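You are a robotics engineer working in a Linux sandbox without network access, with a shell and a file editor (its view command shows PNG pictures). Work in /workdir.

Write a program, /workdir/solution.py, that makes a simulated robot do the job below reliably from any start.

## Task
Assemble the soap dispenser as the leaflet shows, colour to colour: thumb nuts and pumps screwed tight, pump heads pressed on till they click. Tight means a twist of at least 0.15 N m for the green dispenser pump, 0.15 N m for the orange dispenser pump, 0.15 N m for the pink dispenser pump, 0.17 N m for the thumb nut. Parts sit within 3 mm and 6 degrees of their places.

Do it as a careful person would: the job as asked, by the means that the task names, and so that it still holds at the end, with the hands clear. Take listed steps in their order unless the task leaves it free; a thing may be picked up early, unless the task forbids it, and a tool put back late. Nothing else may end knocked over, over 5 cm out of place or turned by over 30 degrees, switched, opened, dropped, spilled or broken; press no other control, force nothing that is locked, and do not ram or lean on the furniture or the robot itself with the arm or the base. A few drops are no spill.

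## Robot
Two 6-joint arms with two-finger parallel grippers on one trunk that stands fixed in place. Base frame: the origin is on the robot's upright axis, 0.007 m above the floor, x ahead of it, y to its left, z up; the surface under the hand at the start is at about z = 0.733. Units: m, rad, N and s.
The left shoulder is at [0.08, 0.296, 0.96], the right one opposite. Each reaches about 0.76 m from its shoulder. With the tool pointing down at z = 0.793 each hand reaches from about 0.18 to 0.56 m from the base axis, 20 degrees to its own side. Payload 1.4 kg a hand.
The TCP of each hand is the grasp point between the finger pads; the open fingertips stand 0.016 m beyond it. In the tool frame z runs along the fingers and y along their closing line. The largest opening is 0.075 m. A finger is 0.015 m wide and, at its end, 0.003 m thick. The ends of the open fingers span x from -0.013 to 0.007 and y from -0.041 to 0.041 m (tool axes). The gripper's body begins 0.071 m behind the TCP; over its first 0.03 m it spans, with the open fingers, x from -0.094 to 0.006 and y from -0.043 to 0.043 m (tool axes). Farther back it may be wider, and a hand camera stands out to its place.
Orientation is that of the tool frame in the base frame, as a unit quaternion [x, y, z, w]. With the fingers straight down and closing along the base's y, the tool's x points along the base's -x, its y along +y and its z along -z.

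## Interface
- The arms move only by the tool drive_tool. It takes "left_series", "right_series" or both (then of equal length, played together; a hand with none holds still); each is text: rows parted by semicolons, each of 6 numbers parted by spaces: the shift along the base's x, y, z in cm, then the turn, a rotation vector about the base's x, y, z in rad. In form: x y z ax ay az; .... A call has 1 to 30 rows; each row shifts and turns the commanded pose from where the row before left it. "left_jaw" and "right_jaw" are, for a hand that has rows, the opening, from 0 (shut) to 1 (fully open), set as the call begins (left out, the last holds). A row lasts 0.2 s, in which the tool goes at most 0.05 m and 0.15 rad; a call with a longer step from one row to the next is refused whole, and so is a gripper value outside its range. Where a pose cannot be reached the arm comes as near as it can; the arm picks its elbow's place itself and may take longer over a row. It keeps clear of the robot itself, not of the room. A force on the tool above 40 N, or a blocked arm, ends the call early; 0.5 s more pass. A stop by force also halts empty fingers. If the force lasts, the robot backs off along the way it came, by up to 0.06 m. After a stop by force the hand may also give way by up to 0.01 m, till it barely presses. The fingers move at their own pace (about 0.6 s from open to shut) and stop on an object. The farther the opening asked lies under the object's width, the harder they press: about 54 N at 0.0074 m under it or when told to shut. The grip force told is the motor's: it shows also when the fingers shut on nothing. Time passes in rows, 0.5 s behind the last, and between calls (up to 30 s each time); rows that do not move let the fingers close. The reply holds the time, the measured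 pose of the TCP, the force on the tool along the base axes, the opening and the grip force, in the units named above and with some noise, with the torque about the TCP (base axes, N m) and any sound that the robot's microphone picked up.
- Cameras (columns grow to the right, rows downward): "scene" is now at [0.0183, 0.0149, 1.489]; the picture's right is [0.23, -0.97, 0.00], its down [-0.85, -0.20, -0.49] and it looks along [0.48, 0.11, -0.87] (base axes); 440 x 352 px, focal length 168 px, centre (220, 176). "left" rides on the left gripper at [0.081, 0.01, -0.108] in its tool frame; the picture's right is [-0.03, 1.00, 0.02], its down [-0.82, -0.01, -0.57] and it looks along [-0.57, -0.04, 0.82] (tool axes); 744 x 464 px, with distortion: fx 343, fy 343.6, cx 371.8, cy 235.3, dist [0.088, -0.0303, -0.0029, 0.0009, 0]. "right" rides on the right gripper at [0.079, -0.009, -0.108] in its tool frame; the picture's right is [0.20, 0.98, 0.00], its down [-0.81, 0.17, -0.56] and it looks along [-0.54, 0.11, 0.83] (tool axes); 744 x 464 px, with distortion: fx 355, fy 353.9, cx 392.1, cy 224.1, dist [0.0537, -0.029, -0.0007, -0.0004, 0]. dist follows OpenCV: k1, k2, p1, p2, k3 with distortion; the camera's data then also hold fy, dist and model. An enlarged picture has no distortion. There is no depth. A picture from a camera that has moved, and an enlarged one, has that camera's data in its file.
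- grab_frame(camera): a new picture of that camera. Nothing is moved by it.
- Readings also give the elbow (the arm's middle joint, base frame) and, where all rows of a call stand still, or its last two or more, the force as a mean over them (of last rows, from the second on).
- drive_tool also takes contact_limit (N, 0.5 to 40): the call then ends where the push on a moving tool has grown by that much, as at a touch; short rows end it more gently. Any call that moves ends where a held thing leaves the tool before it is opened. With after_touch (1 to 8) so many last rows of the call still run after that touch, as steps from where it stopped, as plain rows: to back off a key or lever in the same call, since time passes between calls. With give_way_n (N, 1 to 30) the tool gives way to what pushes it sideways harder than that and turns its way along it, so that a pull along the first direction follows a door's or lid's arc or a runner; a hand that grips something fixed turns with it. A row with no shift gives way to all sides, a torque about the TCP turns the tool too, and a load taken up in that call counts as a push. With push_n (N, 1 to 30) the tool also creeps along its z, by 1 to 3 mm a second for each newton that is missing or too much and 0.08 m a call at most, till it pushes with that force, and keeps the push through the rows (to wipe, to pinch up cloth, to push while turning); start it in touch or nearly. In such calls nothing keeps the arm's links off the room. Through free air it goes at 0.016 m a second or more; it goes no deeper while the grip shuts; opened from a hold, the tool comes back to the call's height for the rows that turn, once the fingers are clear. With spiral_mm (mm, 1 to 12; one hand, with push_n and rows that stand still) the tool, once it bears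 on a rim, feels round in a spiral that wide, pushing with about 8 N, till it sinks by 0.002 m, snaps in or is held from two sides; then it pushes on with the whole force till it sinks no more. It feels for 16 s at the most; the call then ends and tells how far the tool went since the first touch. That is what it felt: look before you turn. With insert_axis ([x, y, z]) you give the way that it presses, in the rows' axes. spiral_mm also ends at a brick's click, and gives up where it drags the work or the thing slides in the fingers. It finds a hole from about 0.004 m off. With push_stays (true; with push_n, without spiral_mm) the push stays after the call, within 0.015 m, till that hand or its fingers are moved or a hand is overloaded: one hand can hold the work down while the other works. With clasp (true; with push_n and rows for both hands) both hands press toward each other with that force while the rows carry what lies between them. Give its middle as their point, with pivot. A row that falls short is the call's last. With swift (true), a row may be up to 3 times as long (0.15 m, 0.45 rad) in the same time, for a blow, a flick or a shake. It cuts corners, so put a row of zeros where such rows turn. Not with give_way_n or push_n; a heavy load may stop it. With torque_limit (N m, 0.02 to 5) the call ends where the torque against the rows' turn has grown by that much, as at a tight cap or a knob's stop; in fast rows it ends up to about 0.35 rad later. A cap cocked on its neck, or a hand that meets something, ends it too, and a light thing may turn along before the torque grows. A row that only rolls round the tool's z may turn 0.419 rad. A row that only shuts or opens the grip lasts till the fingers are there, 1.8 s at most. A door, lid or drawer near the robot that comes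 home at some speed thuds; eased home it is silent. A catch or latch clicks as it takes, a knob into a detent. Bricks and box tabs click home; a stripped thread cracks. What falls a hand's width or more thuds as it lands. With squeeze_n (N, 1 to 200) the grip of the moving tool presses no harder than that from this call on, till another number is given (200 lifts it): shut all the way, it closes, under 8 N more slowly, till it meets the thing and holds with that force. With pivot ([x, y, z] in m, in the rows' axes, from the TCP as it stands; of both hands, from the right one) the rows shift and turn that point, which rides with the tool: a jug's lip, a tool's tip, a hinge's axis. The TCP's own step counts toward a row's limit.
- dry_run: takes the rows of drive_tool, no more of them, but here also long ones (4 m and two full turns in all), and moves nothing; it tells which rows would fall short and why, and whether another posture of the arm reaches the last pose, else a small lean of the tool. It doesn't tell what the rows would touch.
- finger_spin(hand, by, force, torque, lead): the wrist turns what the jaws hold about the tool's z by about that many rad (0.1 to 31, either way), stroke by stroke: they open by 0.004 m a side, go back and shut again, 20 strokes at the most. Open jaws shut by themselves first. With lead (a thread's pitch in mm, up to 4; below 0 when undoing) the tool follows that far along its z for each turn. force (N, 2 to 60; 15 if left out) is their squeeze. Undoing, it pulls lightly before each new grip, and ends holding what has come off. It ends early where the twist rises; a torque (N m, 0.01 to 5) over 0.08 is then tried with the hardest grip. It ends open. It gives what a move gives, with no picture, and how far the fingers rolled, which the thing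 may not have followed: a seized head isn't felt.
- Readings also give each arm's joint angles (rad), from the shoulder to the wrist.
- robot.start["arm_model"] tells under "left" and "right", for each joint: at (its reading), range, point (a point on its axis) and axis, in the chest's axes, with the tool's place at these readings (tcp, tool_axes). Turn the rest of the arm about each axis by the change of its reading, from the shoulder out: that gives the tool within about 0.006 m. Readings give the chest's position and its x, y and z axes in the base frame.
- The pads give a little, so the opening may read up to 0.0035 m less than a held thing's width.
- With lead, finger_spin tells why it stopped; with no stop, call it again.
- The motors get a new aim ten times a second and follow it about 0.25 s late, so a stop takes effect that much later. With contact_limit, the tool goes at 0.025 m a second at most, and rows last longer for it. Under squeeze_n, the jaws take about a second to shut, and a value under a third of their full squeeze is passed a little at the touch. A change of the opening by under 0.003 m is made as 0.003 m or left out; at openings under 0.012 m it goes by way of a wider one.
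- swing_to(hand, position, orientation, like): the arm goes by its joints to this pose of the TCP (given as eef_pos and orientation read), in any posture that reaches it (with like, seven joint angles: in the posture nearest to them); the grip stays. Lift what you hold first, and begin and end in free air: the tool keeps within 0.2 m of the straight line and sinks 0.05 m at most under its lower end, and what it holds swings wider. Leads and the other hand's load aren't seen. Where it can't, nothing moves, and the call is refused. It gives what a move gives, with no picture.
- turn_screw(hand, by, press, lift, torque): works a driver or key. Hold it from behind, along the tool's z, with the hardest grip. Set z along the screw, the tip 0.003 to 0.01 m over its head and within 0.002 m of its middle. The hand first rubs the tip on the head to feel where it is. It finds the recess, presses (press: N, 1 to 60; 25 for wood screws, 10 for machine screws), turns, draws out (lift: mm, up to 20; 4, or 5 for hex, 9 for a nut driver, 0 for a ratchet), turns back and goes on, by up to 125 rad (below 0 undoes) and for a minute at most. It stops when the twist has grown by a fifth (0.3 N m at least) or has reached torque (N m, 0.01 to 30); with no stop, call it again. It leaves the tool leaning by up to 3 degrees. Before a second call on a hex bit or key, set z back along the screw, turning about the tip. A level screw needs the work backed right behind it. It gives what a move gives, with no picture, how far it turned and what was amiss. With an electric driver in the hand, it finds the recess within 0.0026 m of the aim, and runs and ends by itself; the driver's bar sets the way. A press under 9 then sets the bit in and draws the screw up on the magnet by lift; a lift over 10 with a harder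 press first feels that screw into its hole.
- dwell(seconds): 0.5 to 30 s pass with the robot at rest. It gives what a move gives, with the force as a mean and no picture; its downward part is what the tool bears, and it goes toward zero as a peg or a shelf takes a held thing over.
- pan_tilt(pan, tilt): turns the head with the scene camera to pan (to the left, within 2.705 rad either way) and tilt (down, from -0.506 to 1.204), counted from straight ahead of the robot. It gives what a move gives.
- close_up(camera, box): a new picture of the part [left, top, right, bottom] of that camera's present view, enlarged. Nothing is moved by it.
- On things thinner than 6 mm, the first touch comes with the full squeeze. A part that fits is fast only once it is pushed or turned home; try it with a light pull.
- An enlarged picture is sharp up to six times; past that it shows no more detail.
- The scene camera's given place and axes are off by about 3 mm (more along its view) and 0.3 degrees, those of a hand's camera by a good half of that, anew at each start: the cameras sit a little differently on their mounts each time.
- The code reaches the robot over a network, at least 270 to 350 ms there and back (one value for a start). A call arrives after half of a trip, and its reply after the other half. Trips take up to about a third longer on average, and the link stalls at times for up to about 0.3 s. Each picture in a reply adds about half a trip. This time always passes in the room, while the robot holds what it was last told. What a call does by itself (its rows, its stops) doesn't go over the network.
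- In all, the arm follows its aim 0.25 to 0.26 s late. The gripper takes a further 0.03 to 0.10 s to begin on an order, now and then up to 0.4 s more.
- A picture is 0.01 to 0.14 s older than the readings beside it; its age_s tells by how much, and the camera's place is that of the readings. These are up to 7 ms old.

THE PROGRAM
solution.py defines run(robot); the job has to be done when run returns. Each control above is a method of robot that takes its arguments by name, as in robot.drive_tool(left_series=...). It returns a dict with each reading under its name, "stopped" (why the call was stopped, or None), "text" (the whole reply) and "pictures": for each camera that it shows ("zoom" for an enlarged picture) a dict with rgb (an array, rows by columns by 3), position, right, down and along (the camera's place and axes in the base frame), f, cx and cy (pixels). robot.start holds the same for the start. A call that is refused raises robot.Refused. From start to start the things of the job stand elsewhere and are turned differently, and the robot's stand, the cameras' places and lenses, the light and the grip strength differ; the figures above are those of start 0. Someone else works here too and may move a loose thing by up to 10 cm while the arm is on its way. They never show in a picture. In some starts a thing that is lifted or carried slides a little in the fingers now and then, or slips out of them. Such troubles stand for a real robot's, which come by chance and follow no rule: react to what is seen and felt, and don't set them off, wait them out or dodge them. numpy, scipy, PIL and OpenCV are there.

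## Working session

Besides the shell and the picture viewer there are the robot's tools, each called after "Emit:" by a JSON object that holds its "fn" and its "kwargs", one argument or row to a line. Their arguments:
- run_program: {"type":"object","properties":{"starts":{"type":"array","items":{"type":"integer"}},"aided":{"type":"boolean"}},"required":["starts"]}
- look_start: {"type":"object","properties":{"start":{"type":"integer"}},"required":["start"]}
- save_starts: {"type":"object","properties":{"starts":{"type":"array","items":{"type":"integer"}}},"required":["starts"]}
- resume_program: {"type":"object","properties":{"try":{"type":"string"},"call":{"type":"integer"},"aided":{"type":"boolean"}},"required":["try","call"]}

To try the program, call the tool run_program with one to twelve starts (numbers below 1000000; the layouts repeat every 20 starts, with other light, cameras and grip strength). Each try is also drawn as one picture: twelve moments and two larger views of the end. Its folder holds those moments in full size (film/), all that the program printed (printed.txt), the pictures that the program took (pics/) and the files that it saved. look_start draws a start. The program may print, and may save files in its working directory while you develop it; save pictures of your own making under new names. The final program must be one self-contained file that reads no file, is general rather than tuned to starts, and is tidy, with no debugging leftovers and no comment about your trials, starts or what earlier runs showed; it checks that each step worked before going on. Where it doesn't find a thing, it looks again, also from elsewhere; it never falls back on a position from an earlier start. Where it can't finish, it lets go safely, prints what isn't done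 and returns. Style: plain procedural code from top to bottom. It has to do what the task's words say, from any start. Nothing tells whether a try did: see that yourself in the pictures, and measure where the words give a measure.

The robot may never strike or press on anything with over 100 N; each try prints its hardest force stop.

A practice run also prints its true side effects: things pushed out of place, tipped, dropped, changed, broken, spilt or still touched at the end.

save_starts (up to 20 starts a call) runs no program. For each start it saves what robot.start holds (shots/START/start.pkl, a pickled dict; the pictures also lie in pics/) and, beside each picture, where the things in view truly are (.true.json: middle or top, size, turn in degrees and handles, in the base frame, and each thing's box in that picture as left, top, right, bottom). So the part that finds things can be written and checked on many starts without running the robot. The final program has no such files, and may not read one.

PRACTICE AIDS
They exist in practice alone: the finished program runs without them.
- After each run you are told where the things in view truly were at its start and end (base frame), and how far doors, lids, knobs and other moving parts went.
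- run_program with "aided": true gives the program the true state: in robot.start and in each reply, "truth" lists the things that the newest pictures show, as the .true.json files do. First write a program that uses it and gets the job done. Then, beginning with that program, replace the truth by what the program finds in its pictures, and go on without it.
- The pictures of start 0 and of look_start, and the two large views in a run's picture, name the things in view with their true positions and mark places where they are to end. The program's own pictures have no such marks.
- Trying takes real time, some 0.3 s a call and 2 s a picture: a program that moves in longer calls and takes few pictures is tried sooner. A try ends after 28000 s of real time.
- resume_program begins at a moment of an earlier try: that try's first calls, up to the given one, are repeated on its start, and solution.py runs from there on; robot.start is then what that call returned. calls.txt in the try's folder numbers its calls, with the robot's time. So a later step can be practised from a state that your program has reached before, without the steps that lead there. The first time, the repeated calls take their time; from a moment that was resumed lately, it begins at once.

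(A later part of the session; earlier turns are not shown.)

```bash
cd /workdir; cat $(ls -d runs/*|tail -1)/trace.txt | cut -c1-200
```

```text
3 8/6 locate right n=1081 found=0.74 far=1.8 [10.9 14.8 -4.7][-4.7 -3.8 2.2]
5 12/9 locate right n=1309 found=0.77 far=0.8 [-1. 1.9 0. ][-0.4 0.1 0.2]
7 18/13 locate right n=1085 found=0.72 far=0.8 [-1.9 -0.2 1.4][-0.1 0.1 -0.1]
9 24/18 locate right n=824 found=0.77 far=0.7 [ 0.6 -0.6 0.7][-0. -0. -0.]
11 29/21 locate right n=1179 found=0.82 far=0.5 [-0.5 0.3 0.2][ 0. -0. 0.1]
11 29/21 cal [ 0. -0.1 0.4 3.6 -1. -3.4] [ 0.7 -0.3 0.6] [0.8 0.7 1.5] 0.51 0.44
14 38/27 locate left n=1532 found=0.73 far=0.8 [-6.5 -5.7 5. ][ 0.2 -2.3 1.1]
16 45/32 locate left n=1393 found=0.70 far=0.9 [ 0.5 -1.4 -0.1][ 0.1 -0.2 -0.3]
18 50/36 locate left n=1228 found=0.67 far=0.7 [-0.6 -0.5 -0.8][ 0.1 0.1 -0.1]
20 54/39 locate left n=1386 found=0.77 far=1.0 [ 0. 0.5 -0.7][ 0.2 -0.1 0. ]
22 58/42 locate left n=1260 found=0.80 far=0.7 [-0.8 -0.5 0.4][-0.1 -0. 0.1]
22 58/42 cal [-0. -0.4 0.5 -1.7 1.2 -1.1] [ 0.4 -0.3 -1.1] [0.7 0.7 1.1] 0.45 0.31
25 63/45 locate left n=1370 found=0.74 far=0.8 [-0.2 -0.6 -0.4][-0.1 -0.1 -0.1]
25 63/45 measure green dispenser bottle 232 0.63 [-0.2 -0.4 0. ][-0. 0. -0.3] sd [0.2 0.2 0.3][0.1 0.1 0.5] at [-101.2 65.5 51.2] TRUE [-101. 65.9 51. ] yaw -5 tilt 0
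27 68/47 slid [-0.1 -0.7 0.7][-0.2 0. -0. ]
33 74/51 settle left 6 0.80
34 75/52 opening 19.2 20. [-0.5 0.3 0.5][0.2 0.3 0.3]
36 77/56 locate left n=1408 found=0.74 far=0.5 [-0.3 -0.1 -0.4][-0.1 0. -0. ]
36 77/56 measure green dispenser bottle 222 0.56 [ 0.3 1.3 -0. ][ 0.1 -0.1 0.5] sd [0.3 0.2 0.9][0.2 0.3 0.4] at [-101.3 65.6 96.7] TRUE [-101. 65.9 97. ] yaw -6 tilt 0
36 77/56 in hand [ -1.3 -0.5 100.5] [ 0.2 0.4 -57.3]
39 82/61 locate left n=1450 found=0.68 far=0.6 [-0.4 -0.3 0.1][-0.1 -0.1 0. ]
39 82/61 measure green dispenser bottle 222 0.56 [-0.4 -0.3 0. ][-0.1 0.2 -0.3] sd [0.2 0.2 0.6][0.2 0.3 0.3] at [-68.2 -0.8 91.7] TRUE [-68.1 -0.9 92. ] yaw -1 tilt 0
39 82/61 in hand [ -0.9 -0.4 100.5] [ -0. 0.2 -57.3]
45 88/68 settle left 6 0.52
46 88/69 locate left n=1476 found=0.66 far=0.6 [-0.2 -0.1 -0.4][-0. 0.1 0.1]
46 88/69 measure green dispenser bottle 220 0.56 [-0.1 0.1 -0. ][ 0.1 0.1 -0. ] sd [0.2 0.2 0.6][0.2 0.3 0.3] at [-67.6 -0.2 80.5] TRUE [-67.4 -0.3 81. ] yaw 0 tilt 0
46 88/69 in hand [ -1. -0.2 100.6] [ -0. 0.1 -57.3]
46 88/69 settle left 0 0.48
47 91/71 down [ 0.3 -0. 19.2][0. 0.1 0.2] F [ 0.3 -0.6 1. ] [0.06 0.02 0. ] dq [ 5. 13. 10. -13. -9. 8.] tau [-0.16 -0.34 -0.3 -0.03 -0.06 -0.03] open 19.2
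48 93/73 down [-0.2 -0.2 8.1][0. 0.1 0.2] F [ 0.9 -1. 0.3] [ 0.04 0.08 -0.01] dq [ 5. 14. 4. -8. -9. 8.] tau [-0.23 -0.13 -0.34 -0.17 -0.11 -0.05] open 19.2
49 94/75 down [0.7 0.2 2.8][-0. 0.2 0.2] F [-0.5 0.3 0.2] [ 0.05 -0.01 0.02] dq [ 5. 9. 14. -16. -8. 8.] tau [ 0.05 -0. 0.15 0.15 0.07 -0. ] open 19.2
50 96/78 push 4 [-0.4 -0.3 -0.2][-0. 0.2 0.2] F [ 0.4 -1.3 5. ] [-0.01 0.04 0.01] dq [ 4. 25. 12. -23. 1. 7.] tau [-0.37 -1.74 -1.17 0.08 -0.34 -0.07] open 19.2
51 97/81 push 0 [-0.6 -0.3 -0.1][-0. 0.2 0.1] F [-0.1 -1.1 3. ] [-0.03 -0.02 -0.01] dq [ 5. 9. 3. -6. -8. 6.] tau [-0.39 -1.07 -0.68 0.05 -0.28 -0.03] open 19.2
54 100/85 locate left n=1415 found=0.69 far=0.4 [ 0.1 -0. -0.3][-0. -0.1 -0. ]
54 100/85 measure green dispenser bottle 202 0.71 [ 0.1 -0.1 1.1][-0.2 -0.2 -0. ] sd [0.2 0.2 0.8][0.3 0.4 0.4] at [-67.9 -0.2 55.7] TRUE [-67.4 -0.3 55. ] yaw 0 tilt 0
57 105/89 locate left n=201 found=0.83 far=0.7 [ 0. -0.3 0.5][-0.1 -0. -0.1]
57 105/89 measure orange dispenser bottle 235 0.73 [ 0.1 -1.2 -0.1][0. 0. 0.9] sd [0.1 0.2 0.3][0.1 0.1 0.4] at [-263.4 32.1 51. ] TRUE [-263.5 33.3 51. ] yaw 150 tilt 0
59 109/91 slid [ 1.4 -0.7 2.4][-0.5 0.1 -0.2]
65 115/96 settle left 6 0.29
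66 116/97 opening 18.8 20. [0.1 0.3 0.6][ 0.4 -0.1 -0.1]
68 119/101 locate left n=179 found=0.83 far=0.6 [0.2 0.4 0.5][ 0. -0.1 0. ]
68 119/101 measure orange dispenser bottle 234 0.67 [ 0.6 0.2 -0.1][ 0.3 -0.2 -0.1] sd [0.1 0.3 0.6][0.3 0.2 0.3] at [-262. 33.4 101.5] TRUE [-262. 34.6 102. ] yaw 150 tilt 0
68 119/101 in hand [19.6 -0.1 98.7] [-11.5 0.1 -56.1]
72 127/114 locate left n=1105 found=0.71 far=0.8 [-0.7 0. -0.1][0.1 0.1 0.1]
72 127/114 measure orange dispenser bottle 233 0.6 [-0. 0.1 -0.2][ 0.2 -0.1 -0.1] sd [0.2 0.3 0.6][0.3 0.3 0.3] at [ 0.4 1.5 92.2] TRUE [ 0.1 1.4 92. ] yaw 0 tilt 0
72 127/114 in hand [19.8 -0.1 98.8] [-11.6 -0.1 -56.1]
80 136/126 settle left 7 2.81
81 136/127 locate left n=1120 found=0.72 far=0.4 [ 0. -0.4 0.2][ 0. -0. -0.1]
81 136/127 measure orange dispenser bottle 235 0.59 [-0. 0.1 -0. ][ 0.1 0. -0.1] sd [0.2 0.3 0.6][0.3 0.3 0.3] at [ 1.5 0.5 81.3] TRUE [ 1.4 -0.1 81. ] yaw -1 tilt 0
81 136/127 in hand [19.8 -0.1 98.8] [-11.7 -0.1 -56.1]
89 145/139 settle left 7 1.33
90 147/141 down [ 0.5 0.9 18.3][ 0.1 -0.2 0. ] F [-1.2 0.4 0.8] [-0.02 0.03 0.02] dq [ 2. 12. 5. -8. 5. 1.] tau [-0.04 -0.19 0.2 0.33 -0.05 -0.08] open 18.8
91 149/144 down [1. 1. 9.8][ 0.1 -0.1 0. ] F [-0.8 0.1 0.7] [0.06 0.04 0.02] dq [ 2. 11. 13. -16. -9. 1.] tau [-0.08 -0.15 0.13 0.25 -0. -0.07] open 18.8
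92 151/148 down [0.6 0.9 3.7][ 0.1 -0.1 0. ] F [ 0.5 -0.6 0.9] [ 0.04 0.03 -0.02] dq [ 1. 12. 12. -16. -9. 1.] tau [-0.17 -0.4 -0.39 -0.13 -0.03 0.03] open 18.8
93 152/153 push 4 [-0.8 0.5 0.5][0. 0.2 0. ] F [ 2.7 -1. 6.7] [ 0.04 -0.06 0.01] dq [ 1. 28. 18. -13. -10. 2.] tau [ 0.09 -3.07 -2.53 -0.71 0.13 0.11] open 18.8
94 154/157 push 0 [-0.6 0.6 0.8][0. 0.2 0.1] F [-0.4 -0.5 2.8] [ 0. -0.11 -0.01] dq [ 2. 7. 8. -12. -9. 3.] tau [-0.27 -1.22 -0.72 -0.05 -0.05 0.01] open 18.8
97 157/161 locate left n=1117 found=0.69 far=0.6 [-0.1 -0.5 -0.2][-0. 0.1 -0. ]
97 157/161 measure orange dispenser bottle 206 0.66 [-0.3 -0.1 -0.3][ 0.3 0.1 -0.2] sd [0.3 0.3 0.8][0.4 0.4 0.4] at [-0.6 0.2 55.1] TRUE [-0.8 -0.7 55. ] yaw -1 tilt 0
100 162/165 locate left n=902 found=0.67 far=0.3 [-0.2 0. 0.2][-0. 0. 0.1]
100 162/165 measure pink dispenser bottle 239 0.52 [ 0. -0.8 -0. ][-0. -0. -0.5] sd [0.2 0.2 0.3][0.1 0.1 0.6] at [-186.2 -149.4 51.1] TRUE [-186.2 -148.6 51. ] yaw 96 tilt 0
102 166/167 slid [1.2 2.2 2.1][-0. -0. 0.2]
105 169/169 settle left 3 0.56
106 170/171 opening 19.2 20. [ 0.2 -0.1 -0.1][ 0.2 -0.1 -0.1]
108 172/175 locate left n=875 found=0.66 far=0.5 [-0.2 0.1 0.4][-0. 0.1 0. ]
108 172/175 measure pink dispenser bottle 238 0.42 [ 0.5 -0.2 -0.1][ 0.1 -0.1 0.9] sd [0.3 0.6 0.9][0.4 0.4 0.4] at [-187.3 -148.2 99.3] TRUE [-187.5 -147.1 100. ] yaw 96 tilt 0
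108 172/175 in hand [27.4 -0.2 96. ] [-16.8 0. -54.8]
111 178/184 locate left n=553 found=0.73 far=0.7 [-0.1 -0.1 -0.7][-0. 0.1 -0. ]
111 178/184 measure pink dispenser bottle 229 0.62 [ 0.3 -0.3 -0. ][-0.3 -0.1 -0.2] sd [0.3 0.2 0.5][0.2 0.4 0.3] at [65.4 -0.1 85.6] TRUE [65.2 -0.3 85. ] yaw -180 tilt 1
111 178/184 in hand [27.3 -0.6 96.1] [-16.9 0.3 -54.8]
119 188/194 settle left 7 1.65
120 188/195 locate left n=565 found=0.72 far=0.5 [ 0.1 -0.2 0.1][-0. -0.1 0.1]
120 188/195 measure pink dispenser bottle 229 0.61 [-0.1 0.1 -0.1][ 0. 0.2 -0.1] sd [0.3 0.2 0.5][0.2 0.4 0.3] at [67. -0.3 79. ] TRUE [66.6 -0.4 79. ] yaw -180 tilt 0
120 188/195 in hand [27.4 -0.5 96.1] [-17. 0.2 -54.7]
121 189/197 settle left 1 0.23
122 191/198 down [ 1.9 0.5 22.7][ 0.1 -0.2 -0. ] F [ 2.6 -1.3 1.3] [ 0.02 0.04 -0.02] dq [ 5. -19. 35. -35. -5. -3.] tau [-0.02 -0.82 -1.08 -0.69 -0. -0.02] open 19.2
123 193/202 down [0.8 0.1 9.9][ 0.1 -0.2 0. ] F [1.2 0.3 1.9] [0.02 0.06 0. ] dq [ 4. 11. 14. -19. -2. -2.] tau [ 0.39 -0.92 -0.71 -0.21 0.13 0.02] open 19.2
124 195/205 down [0.4 0. 3.8][ 0.1 -0.2 0. ] F [-0.4 -0.5 1.7] [ 0.04 -0.01 0. ] dq [ 4. 12. 12. -19. -4. -2.] tau [-0.31 -0.77 -0.41 0. -0.07 -0.01] open 19.2
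125 196/208 push 4 [-0.9 -0.4 -0.3][-0. 0.1 0.1] F [1.5 0.5 4.9] [-0.09 0.02 0.04] dq [ 4. 30. 19. -5. -4. -1.] tau [ 0.58 -2.43 -1.66 -0.39 0.11 -0.04] open 19.2
126 197/212 push 8 [-1.3 -0.3 -1.1][-0.1 0.2 0.1] F [-2.3 0.9 8. ] [-0.1 0.01 0.02] dq [ 3. 52. 32. 3. -1. -1.] tau [-0.09 -3.49 -1.48 0.41 -0.13 -0.02] open 19.2
127 199/216 push 12 [-1.8 -0.3 -1.6][-0.1 0.3 0.2] F [-3.1 2. 12. ] [-0.03 -0.11 0.01] dq [ 3. 74. 47. 9. -2. -0.] tau [ 0.21 -5.29 -2.27 0.55 0.09 0.06] open 19.2
128 200/220 push 20 [-2.8 -0.5 -3.1][-0.2 0.5 0.2] F [ 0.5 -0.1 21.9] [-0.1 -0.01 0.03] dq [ 4. 119. 70. 28. -1. -0.] tau [ 0.1 -10.3 -6.04 -0.58 -0.06 -0.06] open 19.2
129 202/224 push 8 [-1.3 -0.5 -1.4][-0.2 0.2 0.1] F [ 0.3 0. 10.4] [-0.04 -0.12 -0.01] dq [ 3. 52. 33. 3. 0. -1.] tau [ 0.06 -5.01 -2.99 -0.4 0.03 0. ] open 19.2
130 203/228 push 0 [-0.4 -0.3 -0.4][-0.1 0. 0.1] F [-0.7 0.6 2.9] [ 0.01 -0.02 -0.03] dq [ 4. 6. 8. -13. -1. -1.] tau [ 0.08 -1.27 -0.54 0.14 0.05 0.05] open 19.2
133 207/231 locate left n=604 found=0.80 far=0.7 [-0.5 -0.2 0.1][-0.1 0. -0.1]
133 207/232 measure pink dispenser bottle 203 0.65 [ 0.3 -0.3 0.6][-0. -0.3 -0.6] sd [0.4 0.2 0.7][0.3 0.6 0.4] at [67.1 -0.4 54.9] TRUE [66.6 -0.4 55. ] yaw -180 tilt 0
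133 207/232 STATE bottles
```

```bash
cd /workdir && wc -l src/*.py exp/*.py tools/*.py && cat src/a_kin.py src/b_model.py
```

```text
  130 src/a_kin.py
   85 src/b_model.py
  245 src/c_vis.py
  449 src/d_arm.py
   40 exp/dev0.py
   50 exp/dev1.py
   34 exp/e1.py
   61 exp/e2.py
   52 exp/e3.py
   76 tools/ba.py
   32 tools/dv.py
    8 tools/lay.py
    6 tools/ld.py
   13 tools/mont.py
   24 tools/ortho.py
   18 tools/t1.py
    9 tools/t2.py
   19 tools/t3.py
   28 tools/t4.py
   26 tools/t5.py
 1405 total
import numpy as np
import cv2
from scipy.spatial.transform import Rotation

HANDS = ("left", "right")
UP = np.array([0.0, 0.0, 1.0])


# ---------------------------------------------------------------- geometry

def unit(v):
    v = np.asarray(v, float)
    return v / (np.linalg.norm(v, axis=-1, keepdims=True) + 1e-12)


def rot(v):
    return cv2.Rodrigues(np.asarray(v, float))[0]


def rotvec(R):
    return Rotation.from_matrix(R).as_rotvec()


def pose(p=(0, 0, 0), R=None):
    T = np.eye(4)
    T[:3, 3] = p
    if R is not None:
        T[:3, :3] = R
    return T


def inv(T):
    return pose(-T[:3, :3].T @ T[:3, 3], T[:3, :3].T)


def apply(T, p):
    return np.asarray(p, float) @ T[:3, :3].T + T[:3, 3]


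def spin(angle):
    return pose(R=rot(UP * angle))


def shifted(T, d):
    return pose(T[:3, 3] + d, T[:3, :3])


def nudged(T, d):
    """T shifted by d[:3] and turned about its own origin by d[3:], both in the outer axes."""
    return pose(T[:3, 3] + d[:3], rot(d[3:6]) @ T[:3, :3])


def gap(A, B):
    """The nudge that takes pose A to pose B."""
    return np.r_[B[:3, 3] - A[:3, 3], rotvec(B[:3, :3] @ A[:3, :3].T)]


def wrap(a):
    return (a + np.pi) % (2 * np.pi) - np.pi


def tool_axes(heading, lean):
    """Fingers closing level, leaning from straight down toward the heading."""
    return rot(UP * heading) @ rot([0, np.pi - lean, 0])


# ---------------------------------------------------------------- kinematics

JOINT_AXIS = (2, 1, 1, 1, 2, 0)
LINKS = np.array([[0.02, 0, 0], [0, 0, 0.264], [0.245, 0, 0.06], [0.074, 0, 0], [0, 0, 0], [0.1663, 0, -0.044]])
FLANGE = np.array([[0.0, 0, 1], [0, 1, 0], [-1, 0, 0]])
JOINT_LOW = np.array([-2.5, -1.536, -1.536, -1.536, -1.536, -2.059])
JOINT_HIGH = np.array([2.5, 2.059, 1.483, 1.536, 1.536, 2.059])
JOINT_ZERO = np.array([0, 0, np.pi / 2, 0, np.pi / 2, 0])
JOINT_SIGN = {"left": np.array([-1, 1, 1, 1, 1, -1]), "right": np.array([1, 1, 1, 1, -1, 1])}
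ARM_BASE = {"left": np.array([0.06, 0.3, 0.96]), "right": np.array([0.06, -0.3, 0.96])}


def chain(hand, q):
    """Joint places, joint axes and tool pose for joint angles of any batch shape."""
    q = np.asarray(q, float)
    batch = q.shape[:-1]
    R = np.broadcast_to(np.eye(3), batch + (3, 3))
    p = np.broadcast_to(ARM_BASE[hand], batch + (3,))
    places, axes = [], []
    for j, k in enumerate(JOINT_AXIS):
        places.append(p)
        axes.append(R[..., k])
        a, b = (k + 1) % 3, (k + 2) % 3
        M = np.zeros(batch + (3, 3))
        M[..., k, k] = 1
        M[..., a, a] = M[..., b, b] = np.cos(q[..., j])
        M[..., b, a] = np.sin(q[..., j])
        M[..., a, b] = -M[..., b, a]
        R = R @ M
        p = p + R @ LINKS[j]
    T = np.zeros(batch + (4, 4))
    T[..., :3, :3], T[..., :3, 3], T[..., 3, 3] = R @ FLANGE, p, 1
    return np.stack(places, -2), np.stack(axes, -2), T


def fk(hand, q):
    return chain(hand, q)[2]


def jacobian(hand, q):
    places, axes, T = chain(hand, q)
    return np.r_[np.cross(axes, T[:3, 3] - places).T, axes.T]


def ik(hand, T):
    """Joint angles for tool poses, and how far (rad) they stay from limits and from a stretched arm."""
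    R = T[..., :3, :3] @ FLANGE.T
    w = T[..., :3, 3] - R @ LINKS[5] - ARM_BASE[hand]
    q1 = np.arctan2(w[..., 1], w[..., 0])
    c, s = np.cos(q1)[..., None], np.sin(q1)[..., None]
    ahead, side = c * R[..., 0, :] + s * R[..., 1, :], c * R[..., 1, :] - s * R[..., 0, :]
    q5 = np.arcsin(np.clip(side[..., 0], -1, 1))
    q6 = np.arctan2(-side[..., 2], side[..., 1])
    pitch = np.arctan2(-R[..., 2, 0], ahead[..., 0])
    r = np.hypot(w[..., 0], w[..., 1]) - LINKS[0, 0] - LINKS[3, 0] * np.cos(pitch)
    h = w[..., 2] + LINKS[3, 0] * np.sin(pitch)
    upper, fore = LINKS[1, 2], np.linalg.norm(LINKS[2])
    cos_bend = (r * r + h * h - upper ** 2 - fore ** 2) / (2 * upper * fore)
    bend = np.arccos(np.clip(cos_bend, -1, 1))
    q2 = np.arctan2(r, h) - np.arctan2(fore * np.sin(bend), upper + fore * np.cos(bend))
    q3 = bend - np.arctan2(LINKS[2, 0], LINKS[2, 2])
    q = np.stack([q1, q2, q3, wrap(pitch - q2 - q3), q5, q6], -1)
    room = np.minimum(q - JOINT_LOW, JOINT_HIGH - q).min(-1)
    return q, np.minimum(room, np.where(cos_bend < 1, bend, 1 - cos_bend) - 0.25)


# ---------------------------------------------------------------- the kit

ANY, WOOD, BROWN, DESK, BLACK, STEEL, CHROME, WHITE, GREEN, ORANGE, PINK = range(11)
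COLOURS = {GREEN: "green", ORANGE: "orange", PINK: "pink"}
PAINT = np.array([[80, 70, 50], [112, 72, 32], [75, 42, 18], [50, 70, 55], [22, 19, 16], [105, 92, 72],
                  [95, 82, 65], [175, 158, 135], [38, 95, 45], [160, 66, 20], [160, 80, 80]], float)
BOX, ROD, HOLE = range(3)
POCKET_PITCH, POST_X, FLOOR_Z, SHOULDER_Z, STUD_Z, RACK_X, RACK_Z, DESK_Z = 66, 120, 3.5, 83.8, 101.5, 220, 53.8, -12.5
RACK_HOLES = (-135, -55, 25)

# The world frame stands on the board under the holder's middle: x along the holder, y to the leaflet.
WORLD = {"size": 1.0, "parts": []}


def box(paint, x, y, z, rounding=0.0):
    ends = np.array([x, y, z], float)
    return [BOX, paint, *ends.mean(1), *np.abs(ends[:, 1] - ends[:, 0]) / 2, rounding]


def rod(paint, x, y, z, radius, rounding=0.0, kind=ROD):
    return [kind, paint, x, y, (z[0] + z[1]) / 2, radius, radius, (z[1] - z[0]) / 2, rounding]


def span(middle, half):
    return middle - half, middle + half


def kit(millimetres):
    """Metres at this kit's size for millimetres of the drawing."""
    return np.asarray(millimetres, float) * WORLD["size"] / 1000


def solids(rows):
    rows = np.array(rows, float)
    return np.c_[rows[:, :2], kit(rows[:, 2:])]


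def part_shape(kind, paint):
    """A part's solids; z runs up from its seat and its front faces -y."""
    if kind == "bottle":
        return solids([box(paint, span(0, 23), span(0, 19), (0, 79.8), 4.1), rod(paint, 0, 0, (79.8, 99.7), 10.05, 0.7),
                       box(WHITE, span(0, 17.1), (-19.3, -19), (27.7, 61.4)),
                       box(WHITE, span(0, 17.1), (19, 19.3), (27.7, 61.4)), rod(paint, 0, 0, (5, 99.7), 6.8, kind=HOLE)])
    if kind == "bar":
        return solids([box(BLACK, span(0, 135), span(0, 17), (0, 7.9))]
                      + [rod(BLACK, i * POCKET_PITCH, 0, (0, 7.9), 11.6, kind=HOLE) for i in (-1, 0, 1)]
                      + [rod(BLACK, x, 0, (0, 7.9), 4, kind=HOLE) for x in (-POST_X, POST_X)])
    if kind == "nut":
        return solids([rod(CHROME, 0, 0, (0, 13.4), 11.9, 1.0), rod(BLACK, 0, 0, (0, 11), 3.6, kind=HOLE)])
    if kind == "pump":
        return solids([rod(paint, 0, 0, (0, 15.1), 15, 0.7), rod(WHITE, 0, 0, (-43.7, 0), 2.6),
                       rod(WHITE, 0, 0, (15.1, 22.3), 6.5), rod(WHITE, 0, 0, (22.3, 33.8), 4, 0.5)])
    return solids([rod(paint, 0, 0, (0, 18.8), 11), rod(paint, 0, 0, (20.6, 21), 9),
                   box(paint, span(0, 4), (-28, -6), (12.9, 19.7), 1.8), rod(paint, 0, 0, (0, 12), 5.2, kind=HOLE)])


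def board_shape(order):
    """The desk, the board and all that is fixed to it; order gives the pockets' colours from the left."""
    rows = [box(WOOD, span(0, 288.8), (-203.9, 93.9), (DESK_Z, 0)), box(DESK, (-560, 400), (-220, 140), (-30, DESK_Z)),
            box(STEEL, span(0, 134.6), span(0, 28), (0, FLOOR_Z)), box(BROWN, (200, 240), (-169.7, 60), (45.8, RACK_Z)),
            box(BROWN, (200, 240), (-169.7, -162.1), (0, 45.8)), box(BROWN, (200, 240), (52.4, 60), (0, 45.8))]
    for s in (-1, 1):
        rows += [rod(CHROME, s * POST_X, 0, (FLOOR_Z, SHOULDER_Z), 6), rod(CHROME, s * POST_X, 0, (SHOULDER_Z, STUD_Z), 2.8),
                 box(BROWN, span(0, 99.7), (s * 28, s * 40.4), (0, FLOOR_Z)),
                 box(BROWN, (s * 134.6, s * 147.3), span(0, 19.9), (0, FLOOR_Z)),
                 box(BROWN, span(s * 97, 2.6), (-116.6, -73.1), (0, 11.7))]
        rows += [rod(STEEL, s * x, y, (FLOOR_Z, 3.8), 2.9) for x, y in ((72, 34.5), (72, -34.5), (141.7, 0))]
    for i, colour in zip((-1, 0, 1), order):
        x = i * POCKET_PITCH
        rows += [box(colour, span(x, 19), span(0, 15), (FLOOR_Z, 3.7)), box(colour, span(x, 21.1), (-22.9, -22.6), (7.3, 20)),
                 rod(BROWN, 60 * i - 60, -159.8, (0, 6.9), 3.1)]
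        for s in (-1, 1):
            rows += [box(BLACK, span(x, 26.6), (s * 22.6, s * 20), (FLOOR_Z, 23.4)),
                     box(BLACK, (x + s * 26.6, x + s * 24), span(0, 22.6), (FLOOR_Z, 23.4))]
    return solids(rows)


def bodies():
    return [WORLD["board"]] + [p for p in WORLD["parts"] if p["T"] is not None]


def index_of(part):
    return next(i for i, b in enumerate(bodies()) if b is part)
```

```bash
cd /workdir && cat src/c_vis.py
```

```text
# ---------------------------------------------------------------- seeing

OPPONENT = np.array([[0.58, 0.58, 0.58], [1.4, -1.4, 0], [0.6, 0.6, -1.2]])


def project(view, X):
    d = (X - view["T"][:3, 3]) @ view["T"][:3, :3]
    return d[..., :2] / np.maximum(d[..., 2:], 1e-3) * view["f"] + view["c"], d[..., 2]


def rays(view, uv):
    """Directions through pixels, scaled so that their multiples are depths."""
    d = (np.asarray(uv, float) - view["c"]) / view["f"]
    return np.concatenate([d, np.ones(d.shape[:-1] + (1,))], -1) @ view["T"][:3, :3].T


def crossings(shape, origin, d):
    """Where each ray enters and leaves each solid, and the axis of the face that it enters by."""
    d = np.where(np.abs(d) < 1e-7, 1e-7, d).astype(np.float32)
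    o, half = (origin - shape[:, 2:5]).astype(np.float32), shape[:, 5:8].astype(np.float32)
    middle = [-o[:, k] / d[:, k, None] for k in range(3)]
    reach = [half[:, k] / np.abs(d[:, k, None]) for k in range(3)]
    curved = shape[:, 0] != BOX
    flat = (d[:, :2] ** 2).sum(1)[:, None]
    aside = d[:, :1] * o[curved, 1] - d[:, 1:2] * o[curved, 0]
    inside = half[curved, 0] ** 2 - aside ** 2 / flat
    for k in (0, 1):
        middle[k][:, curved] = -(d[:, :2] @ o[curved, :2].T) / flat
        reach[k][:, curved] = np.where(inside > 0, np.sqrt(np.abs(inside) / flat), -1)
    near = [m - r for m, r in zip(middle, reach)]
    enter = np.maximum(np.maximum(near[0], near[1]), near[2])
    leave = np.minimum(np.minimum(middle[0] + reach[0], middle[1] + reach[1]), middle[2] + reach[2])
    return enter, leave, np.where(enter == near[2], 2, enter == near[1])


def cast(bodies, view, uv):
    """Depth, body index, paint and face of what each pixel should show."""
    directions, n = rays(view, uv), len(uv)
    depth, owner = np.full(n, 9.0), np.full(n, -1)
    paint, face = np.zeros(n, int), np.zeros(n, int)
    for i, body in enumerate(bodies):
        shape = body["shape"]
        origin, d = apply(inv(body["T"]), view["T"][:3, 3]), directions @ body["T"][:3, :3]
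        radius = np.linalg.norm(np.abs(shape[:, 2:5]) + shape[:, 5:8], axis=1).max()
        near = np.flatnonzero(origin @ origin - (d @ origin) ** 2 / (d * d).sum(1) < radius ** 2)
        if not len(near):
            continue
        enter, leave, side = crossings(shape, origin, d[near])
        for h in np.flatnonzero(shape[:, 0] == HOLE):
            bored = (enter > enter[:, h, None] - 1e-5) & (enter < leave[:, h, None]) & (shape[:, 0] != HOLE)
            enter, side = np.where(bored, leave[:, h, None] + 1e-5, enter), np.where(bored, 3, side)
        enter = np.where((enter < leave) & (enter > 0.01) & (shape[:, 0] != HOLE), enter, 9)
        first, rows = enter.argmin(1), np.arange(len(near))
        won = enter[rows, first] < depth[near]
        at = near[won]
        depth[at], owner[at] = enter[rows, first][won], i
        paint[at], face[at] = shape[first[won], 1], side[rows, first][won]
    return depth, owner, paint, face


def contour(shape, eye, step):
    """Points along a shape's edges seen from the eye: sharp place, rounded place and tangent."""
    sharp, tangent, first, second, rounding = [], [], [], [], []

    def add(points, along, a, b, r):
        sharp.append(points)
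        for pile, value in ((tangent, along), (first, a), (second, b), (rounding, r)):
            pile.append(np.broadcast_to(value, points.shape))

    def ticks(half):
        n = int(np.clip(2 * half / step, 1, 20 + 300 * half))
        return ((np.arange(n) + 0.5) / n * 2 - 1)[:, None] * half

    E = np.eye(3)
    for kind, paint, *numbers in shape:
        middle, half, r = np.array(numbers[:3]), np.array(numbers[3:6]), numbers[6]
        if paint == DESK:
            continue
        thin = half < 0.0003
        toward = np.sign(eye - middle)
        if kind == BOX:
            for k in np.flatnonzero(~thin):
                a, b = (k + 1) % 3, (k + 2) % 3
                line = middle + ticks(half[k] - r) * E[k]
                for sa, sb in ((1, 1), (1, -1), (-1, 1)):
                    if not (sa < 0 and thin[a] or sb < 0 and thin[b]):
                        na, nb = E[a] * sa * toward[a], E[b] * sb * toward[b]
                        add(line + (na + nb) * half, E[k], na, nb, r)
            continue
        angle = np.linspace(0, 2 * np.pi, int(np.clip(2 * np.pi * half[0] / step, 10, 90)), endpoint=False)
        out = np.stack([np.cos(angle), np.sin(angle), 0 * angle], 1)
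        for s in (toward[2],) if thin[2] else (1, -1):
            add(middle + (out + s * UP) * half, out[:, [1, 0, 2]] * [-1, 1, 0], out, s * UP, r)
        away = np.hypot(*(eye - middle)[:2])
        if kind == ROD and away > half[0] and not thin[2]:
            for s in (1, -1):
                a = np.arctan2(eye[1] - middle[1], eye[0] - middle[0]) + s * np.arccos(half[0] / away)
                out = np.array([np.cos(a), np.sin(a), 0])
                add(middle + out * half + ticks(half[2] - r) * UP, UP, out, out, 0.0)
    sharp, tangent, first, second, rounding = map(np.concatenate, (sharp, tangent, first, second, rounding))
    fa, fb = (((eye - sharp) * n).sum(1, keepdims=True) for n in (first, second))
    out = unit(np.where(fa * fb < 0, first * np.abs(fb) + second * np.abs(fa), first + second))
    return sharp, sharp + rounding * (out - first - second), tangent


def in_sight(view, uv, margin=3):
    h, w = view["rgb"].shape[:2]
    ok = (uv[:, 0] > margin) & (uv[:, 0] < w - 1 - margin) & (uv[:, 1] > margin) & (uv[:, 1] < h - 1 - margin)
    at = np.clip(uv, 0, [w - 1, h - 1]).astype(int)
    return ok & (view["hidden"][at[:, 1], at[:, 0]] == 0)


def expected_edges(view, bodies, wanted, spacing=5):
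    """Visible edge points of the wanted bodies, with the paints to either side of them."""
    piles = []
    for i in wanted:
        T = bodies[i]["T"]
        eye = apply(inv(T), view["T"][:3, 3])
        sharp, local, tangent = contour(bodies[i]["shape"], eye, spacing * np.linalg.norm(eye) / view["f"])
        piles.append((apply(T, sharp), tangent @ T[:3, :3].T, local, np.full(len(local), i)))
    sharp, tangent, local, owner = (np.concatenate(p) for p in zip(*piles))
    uv, depth = project(view, sharp)
    keep = in_sight(view, uv) & (depth > 0.03)
    sharp, tangent, local, owner, uv, depth = (a[keep] for a in (sharp, tangent, local, owner, uv, depth))
    normal = unit(project(view, sharp + 1e-4 * tangent)[0] - uv)[:, ::-1] * [-1, 1]
    sides = np.r_[uv - 1.2 * normal, uv + 1.2 * normal, uv]
    seen, who, paint, face = (a.reshape(3, -1) for a in cast(bodies, view, sides))
    differs = (paint[0] != paint[1]) | (face[0] != face[1]) | (np.abs(seen[0] - seen[1]) > 0.008)
    keep = differs & (seen[2] > depth - 0.0008)
    return {"local": local[keep], "owner": owner[keep], "normal": normal[keep], "paints": paint[:2, keep].T}


def placed(edges, bodies):
    T = np.array([b["T"] for b in bodies])[edges["owner"]]
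    return np.einsum("nij,nj->ni", T[:, :3, :3], edges["local"]) + T[:, :3, 3]


def profiles(view, edges, uv, reach):
    """How much the picture looks like each expected edge, at whole pixels along its normal."""
    n = edges["normal"]
    line = (uv[:, None] + np.arange(-reach - 1, reach + 2)[:, None] * n[:, None]).astype(np.float32)
    along = (n[:, None, ::-1] * [-1.5, 1.5]).astype(np.float32)
    strip = sum(cv2.remap(view["soft"], line + s * along, None, cv2.INTER_LINEAR, borderMode=cv2.BORDER_REPLICATE)
                for s in (-1, 0, 1)) / 3
    step = strip[:, 2:] - strip[:, :-2]
    seen = step / (cv2.blur(strip, (7, 1))[:, 1:-1] + 10) @ OPPONENT.T
    a, b = edges["paints"].T
    wanted = unit(np.log((PAINT[b] + 10) / (PAINT[a] + 10)) @ OPPONENT.T)
    strength = np.linalg.norm(seen, axis=2)
    agree = np.clip((seen * wanted[:, None]).sum(2) / (strength + 1e-6) + 0.15, 0, 1) ** 2
    unsure = (a == b) | np.isin(a, (ANY, CHROME)) | np.isin(b, (ANY, CHROME))
    score = np.where(unsure[:, None], 0.6, agree) * strength ** 2 / (strength ** 2 + 0.2 ** 2)
    return score.astype(np.float32), np.linalg.norm(step, axis=2)


def candidates(score, slope, count=3):
    """Sub-pixel offsets and scores of the best few steps in each profile."""
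    a, b, c = slope[:, :-2], slope[:, 1:-1], slope[:, 2:]
    worth = np.where((b >= a) & (b > c), score[:, 1:-1] * np.sqrt(b / (b.max(1, keepdims=True) + 1e-6)), 0)
    offset = np.arange(b.shape[1]) - (b.shape[1] - 1) / 2 + np.clip((a - c) / np.minimum(2 * (a - 2 * b + c), -1e-6), -1, 1)
    best = np.argsort(-worth, axis=1)[:, :count]
    return np.take_along_axis(offset, best, 1), np.take_along_axis(worth, best, 1)


def spread(shift, turn):
    """Square root of the covariance of a nudge, from its deviations in m and in degrees."""
    return np.diag(np.r_[np.broadcast_to(shift, 3), np.radians(np.broadcast_to(turn, 3))])


def edge_rates(view, edges, X, pivot):
    """Pixels that each edge moves along its normal for a nudge of its body about the pivot."""
    uv, depth = project(view, X)
    n = edges["normal"]
    g = np.c_[n * view["f"], -(n * (uv - view["c"])).sum(1)] / depth[:, None] @ view["T"][:3, :3].T
    return np.c_[g, np.cross(X - pivot, g)]


def search(score, rates, start, width):
    """The most likely step, in deviations, by repeated sampling of the edge profiles."""
    rng = np.random.default_rng(0)
    pick = rng.permutation(len(score))[:450]
    score, rates = score[pick], rates[pick].astype(np.float32)
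    reach = (score.shape[1] - 1) // 2
    rows = np.arange(len(score)) * score.shape[1]
    mean, cover = np.zeros(len(start)), np.eye(len(start)) * width ** 2
    for _ in range(9):
        blur = np.clip(0.22 * np.sqrt(np.median(((rates @ cover) * rates).sum(1))), 0.8, 6)
        table = cv2.GaussianBlur(cv2.dilate(score, np.ones((1, 2 * int(blur) + 1))), (0, 1), blur)
        table[:, [0, -1]] = table.mean()
        steps = rng.multivariate_normal(mean, cover, 700).astype(np.float32)
        at = np.clip(steps @ rates.T + reach + 0.5, 0, 2 * reach).astype(int)
        merit = table.ravel()[rows + at].mean(1) - 0.002 * ((steps + start) ** 2).sum(1)
        best = steps[np.argsort(-merit)[:25]]
        mean, cover = best[:10].mean(0), 0.9 * np.cov(best.T) + 0.1 * cover
    return mean


def align(views, bodies, wanted, moving, pivot, root, coarse=1.0):
    """Nudge the moving things (bodies or a view) until the wanted bodies' edges lie on the pictured ones.

    Returns the mean edge score, the share of edges found and the remaining covariance of the nudge."""
    begun = [m["T"] for m in moving]
    sign = -1 if "rgb" in moving[0] else 1
    state = np.zeros(root.shape[1])
    result = {"score": 0.0, "found": 0.0, "count": 0, "cover": root @ root.T, "far": 0.0}
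    for width in [w * coarse for w in (1.3, 0.4) if coarse] + [0, 0]:
        sets = []
        for view in views:
            edges = expected_edges(view, bodies, wanted, 9 if width and len(wanted) > 1 else 4)
            if len(edges["owner"]) >= 6:
                X = placed(edges, bodies)
                sets.append((view, edges, project(view, X)[0], sign * edge_rates(view, edges, X, pivot) @ root))
        if not sets:
            return result
        rates = np.concatenate([s[3] for s in sets])
        reach = int(np.clip(2.5 * width * np.median(np.linalg.norm(rates, axis=1)), 6, 70))
        score, slope = (np.concatenate(p) for p in zip(*(profiles(*s[:3], reach) for s in sets)))
        if width:
            step = search(score, rates, state, width)
        else:
            offsets, worth = candidates(score, slope)
            step, rows = np.zeros(len(state)), np.arange(len(score))
            for scale in (3, 2.2, 1.6, 1.2, 1, 1):
                likely = worth / (1 + ((offsets - (rates @ step)[:, None]) / scale) ** 2) ** 2
                best = likely.argmax(1)
                weight = likely[rows, best] / (0.5 + len(rows) / 150)
                H = rates.T @ (rates * weight[:, None]) + np.eye(len(state))
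                step = np.linalg.solve(H, rates.T @ (weight * offsets[rows, best]) - state)
            result = {"score": likely.max(1).mean(), "found": (likely.max(1) > 0.08).mean(), "count": len(rows),
                      "cover": root @ np.linalg.inv(H) @ root.T, "far": np.linalg.norm(state + step)}
        state = state + step
        move = nudged(pose(pivot), root @ state) @ pose(-pivot)
        for m, T in zip(moving, begun):
            m["T"] = move @ T
    return result


def view_of(picture):
    axes = np.stack([picture["right"], picture["down"], picture["along"]], 1)
    rgb = np.asarray(picture["rgb"])
    return {"rgb": rgb, "soft": cv2.GaussianBlur(rgb.astype(np.float32), (0, 0), 0.8), "f": picture["f"],
            "c": np.array([picture["cx"], picture["cy"]]) - 0.5, "hidden": np.zeros(rgb.shape[:2], np.uint8),
            "T": pose(picture["position"], Rotation.from_matrix(axes).as_matrix())}
```

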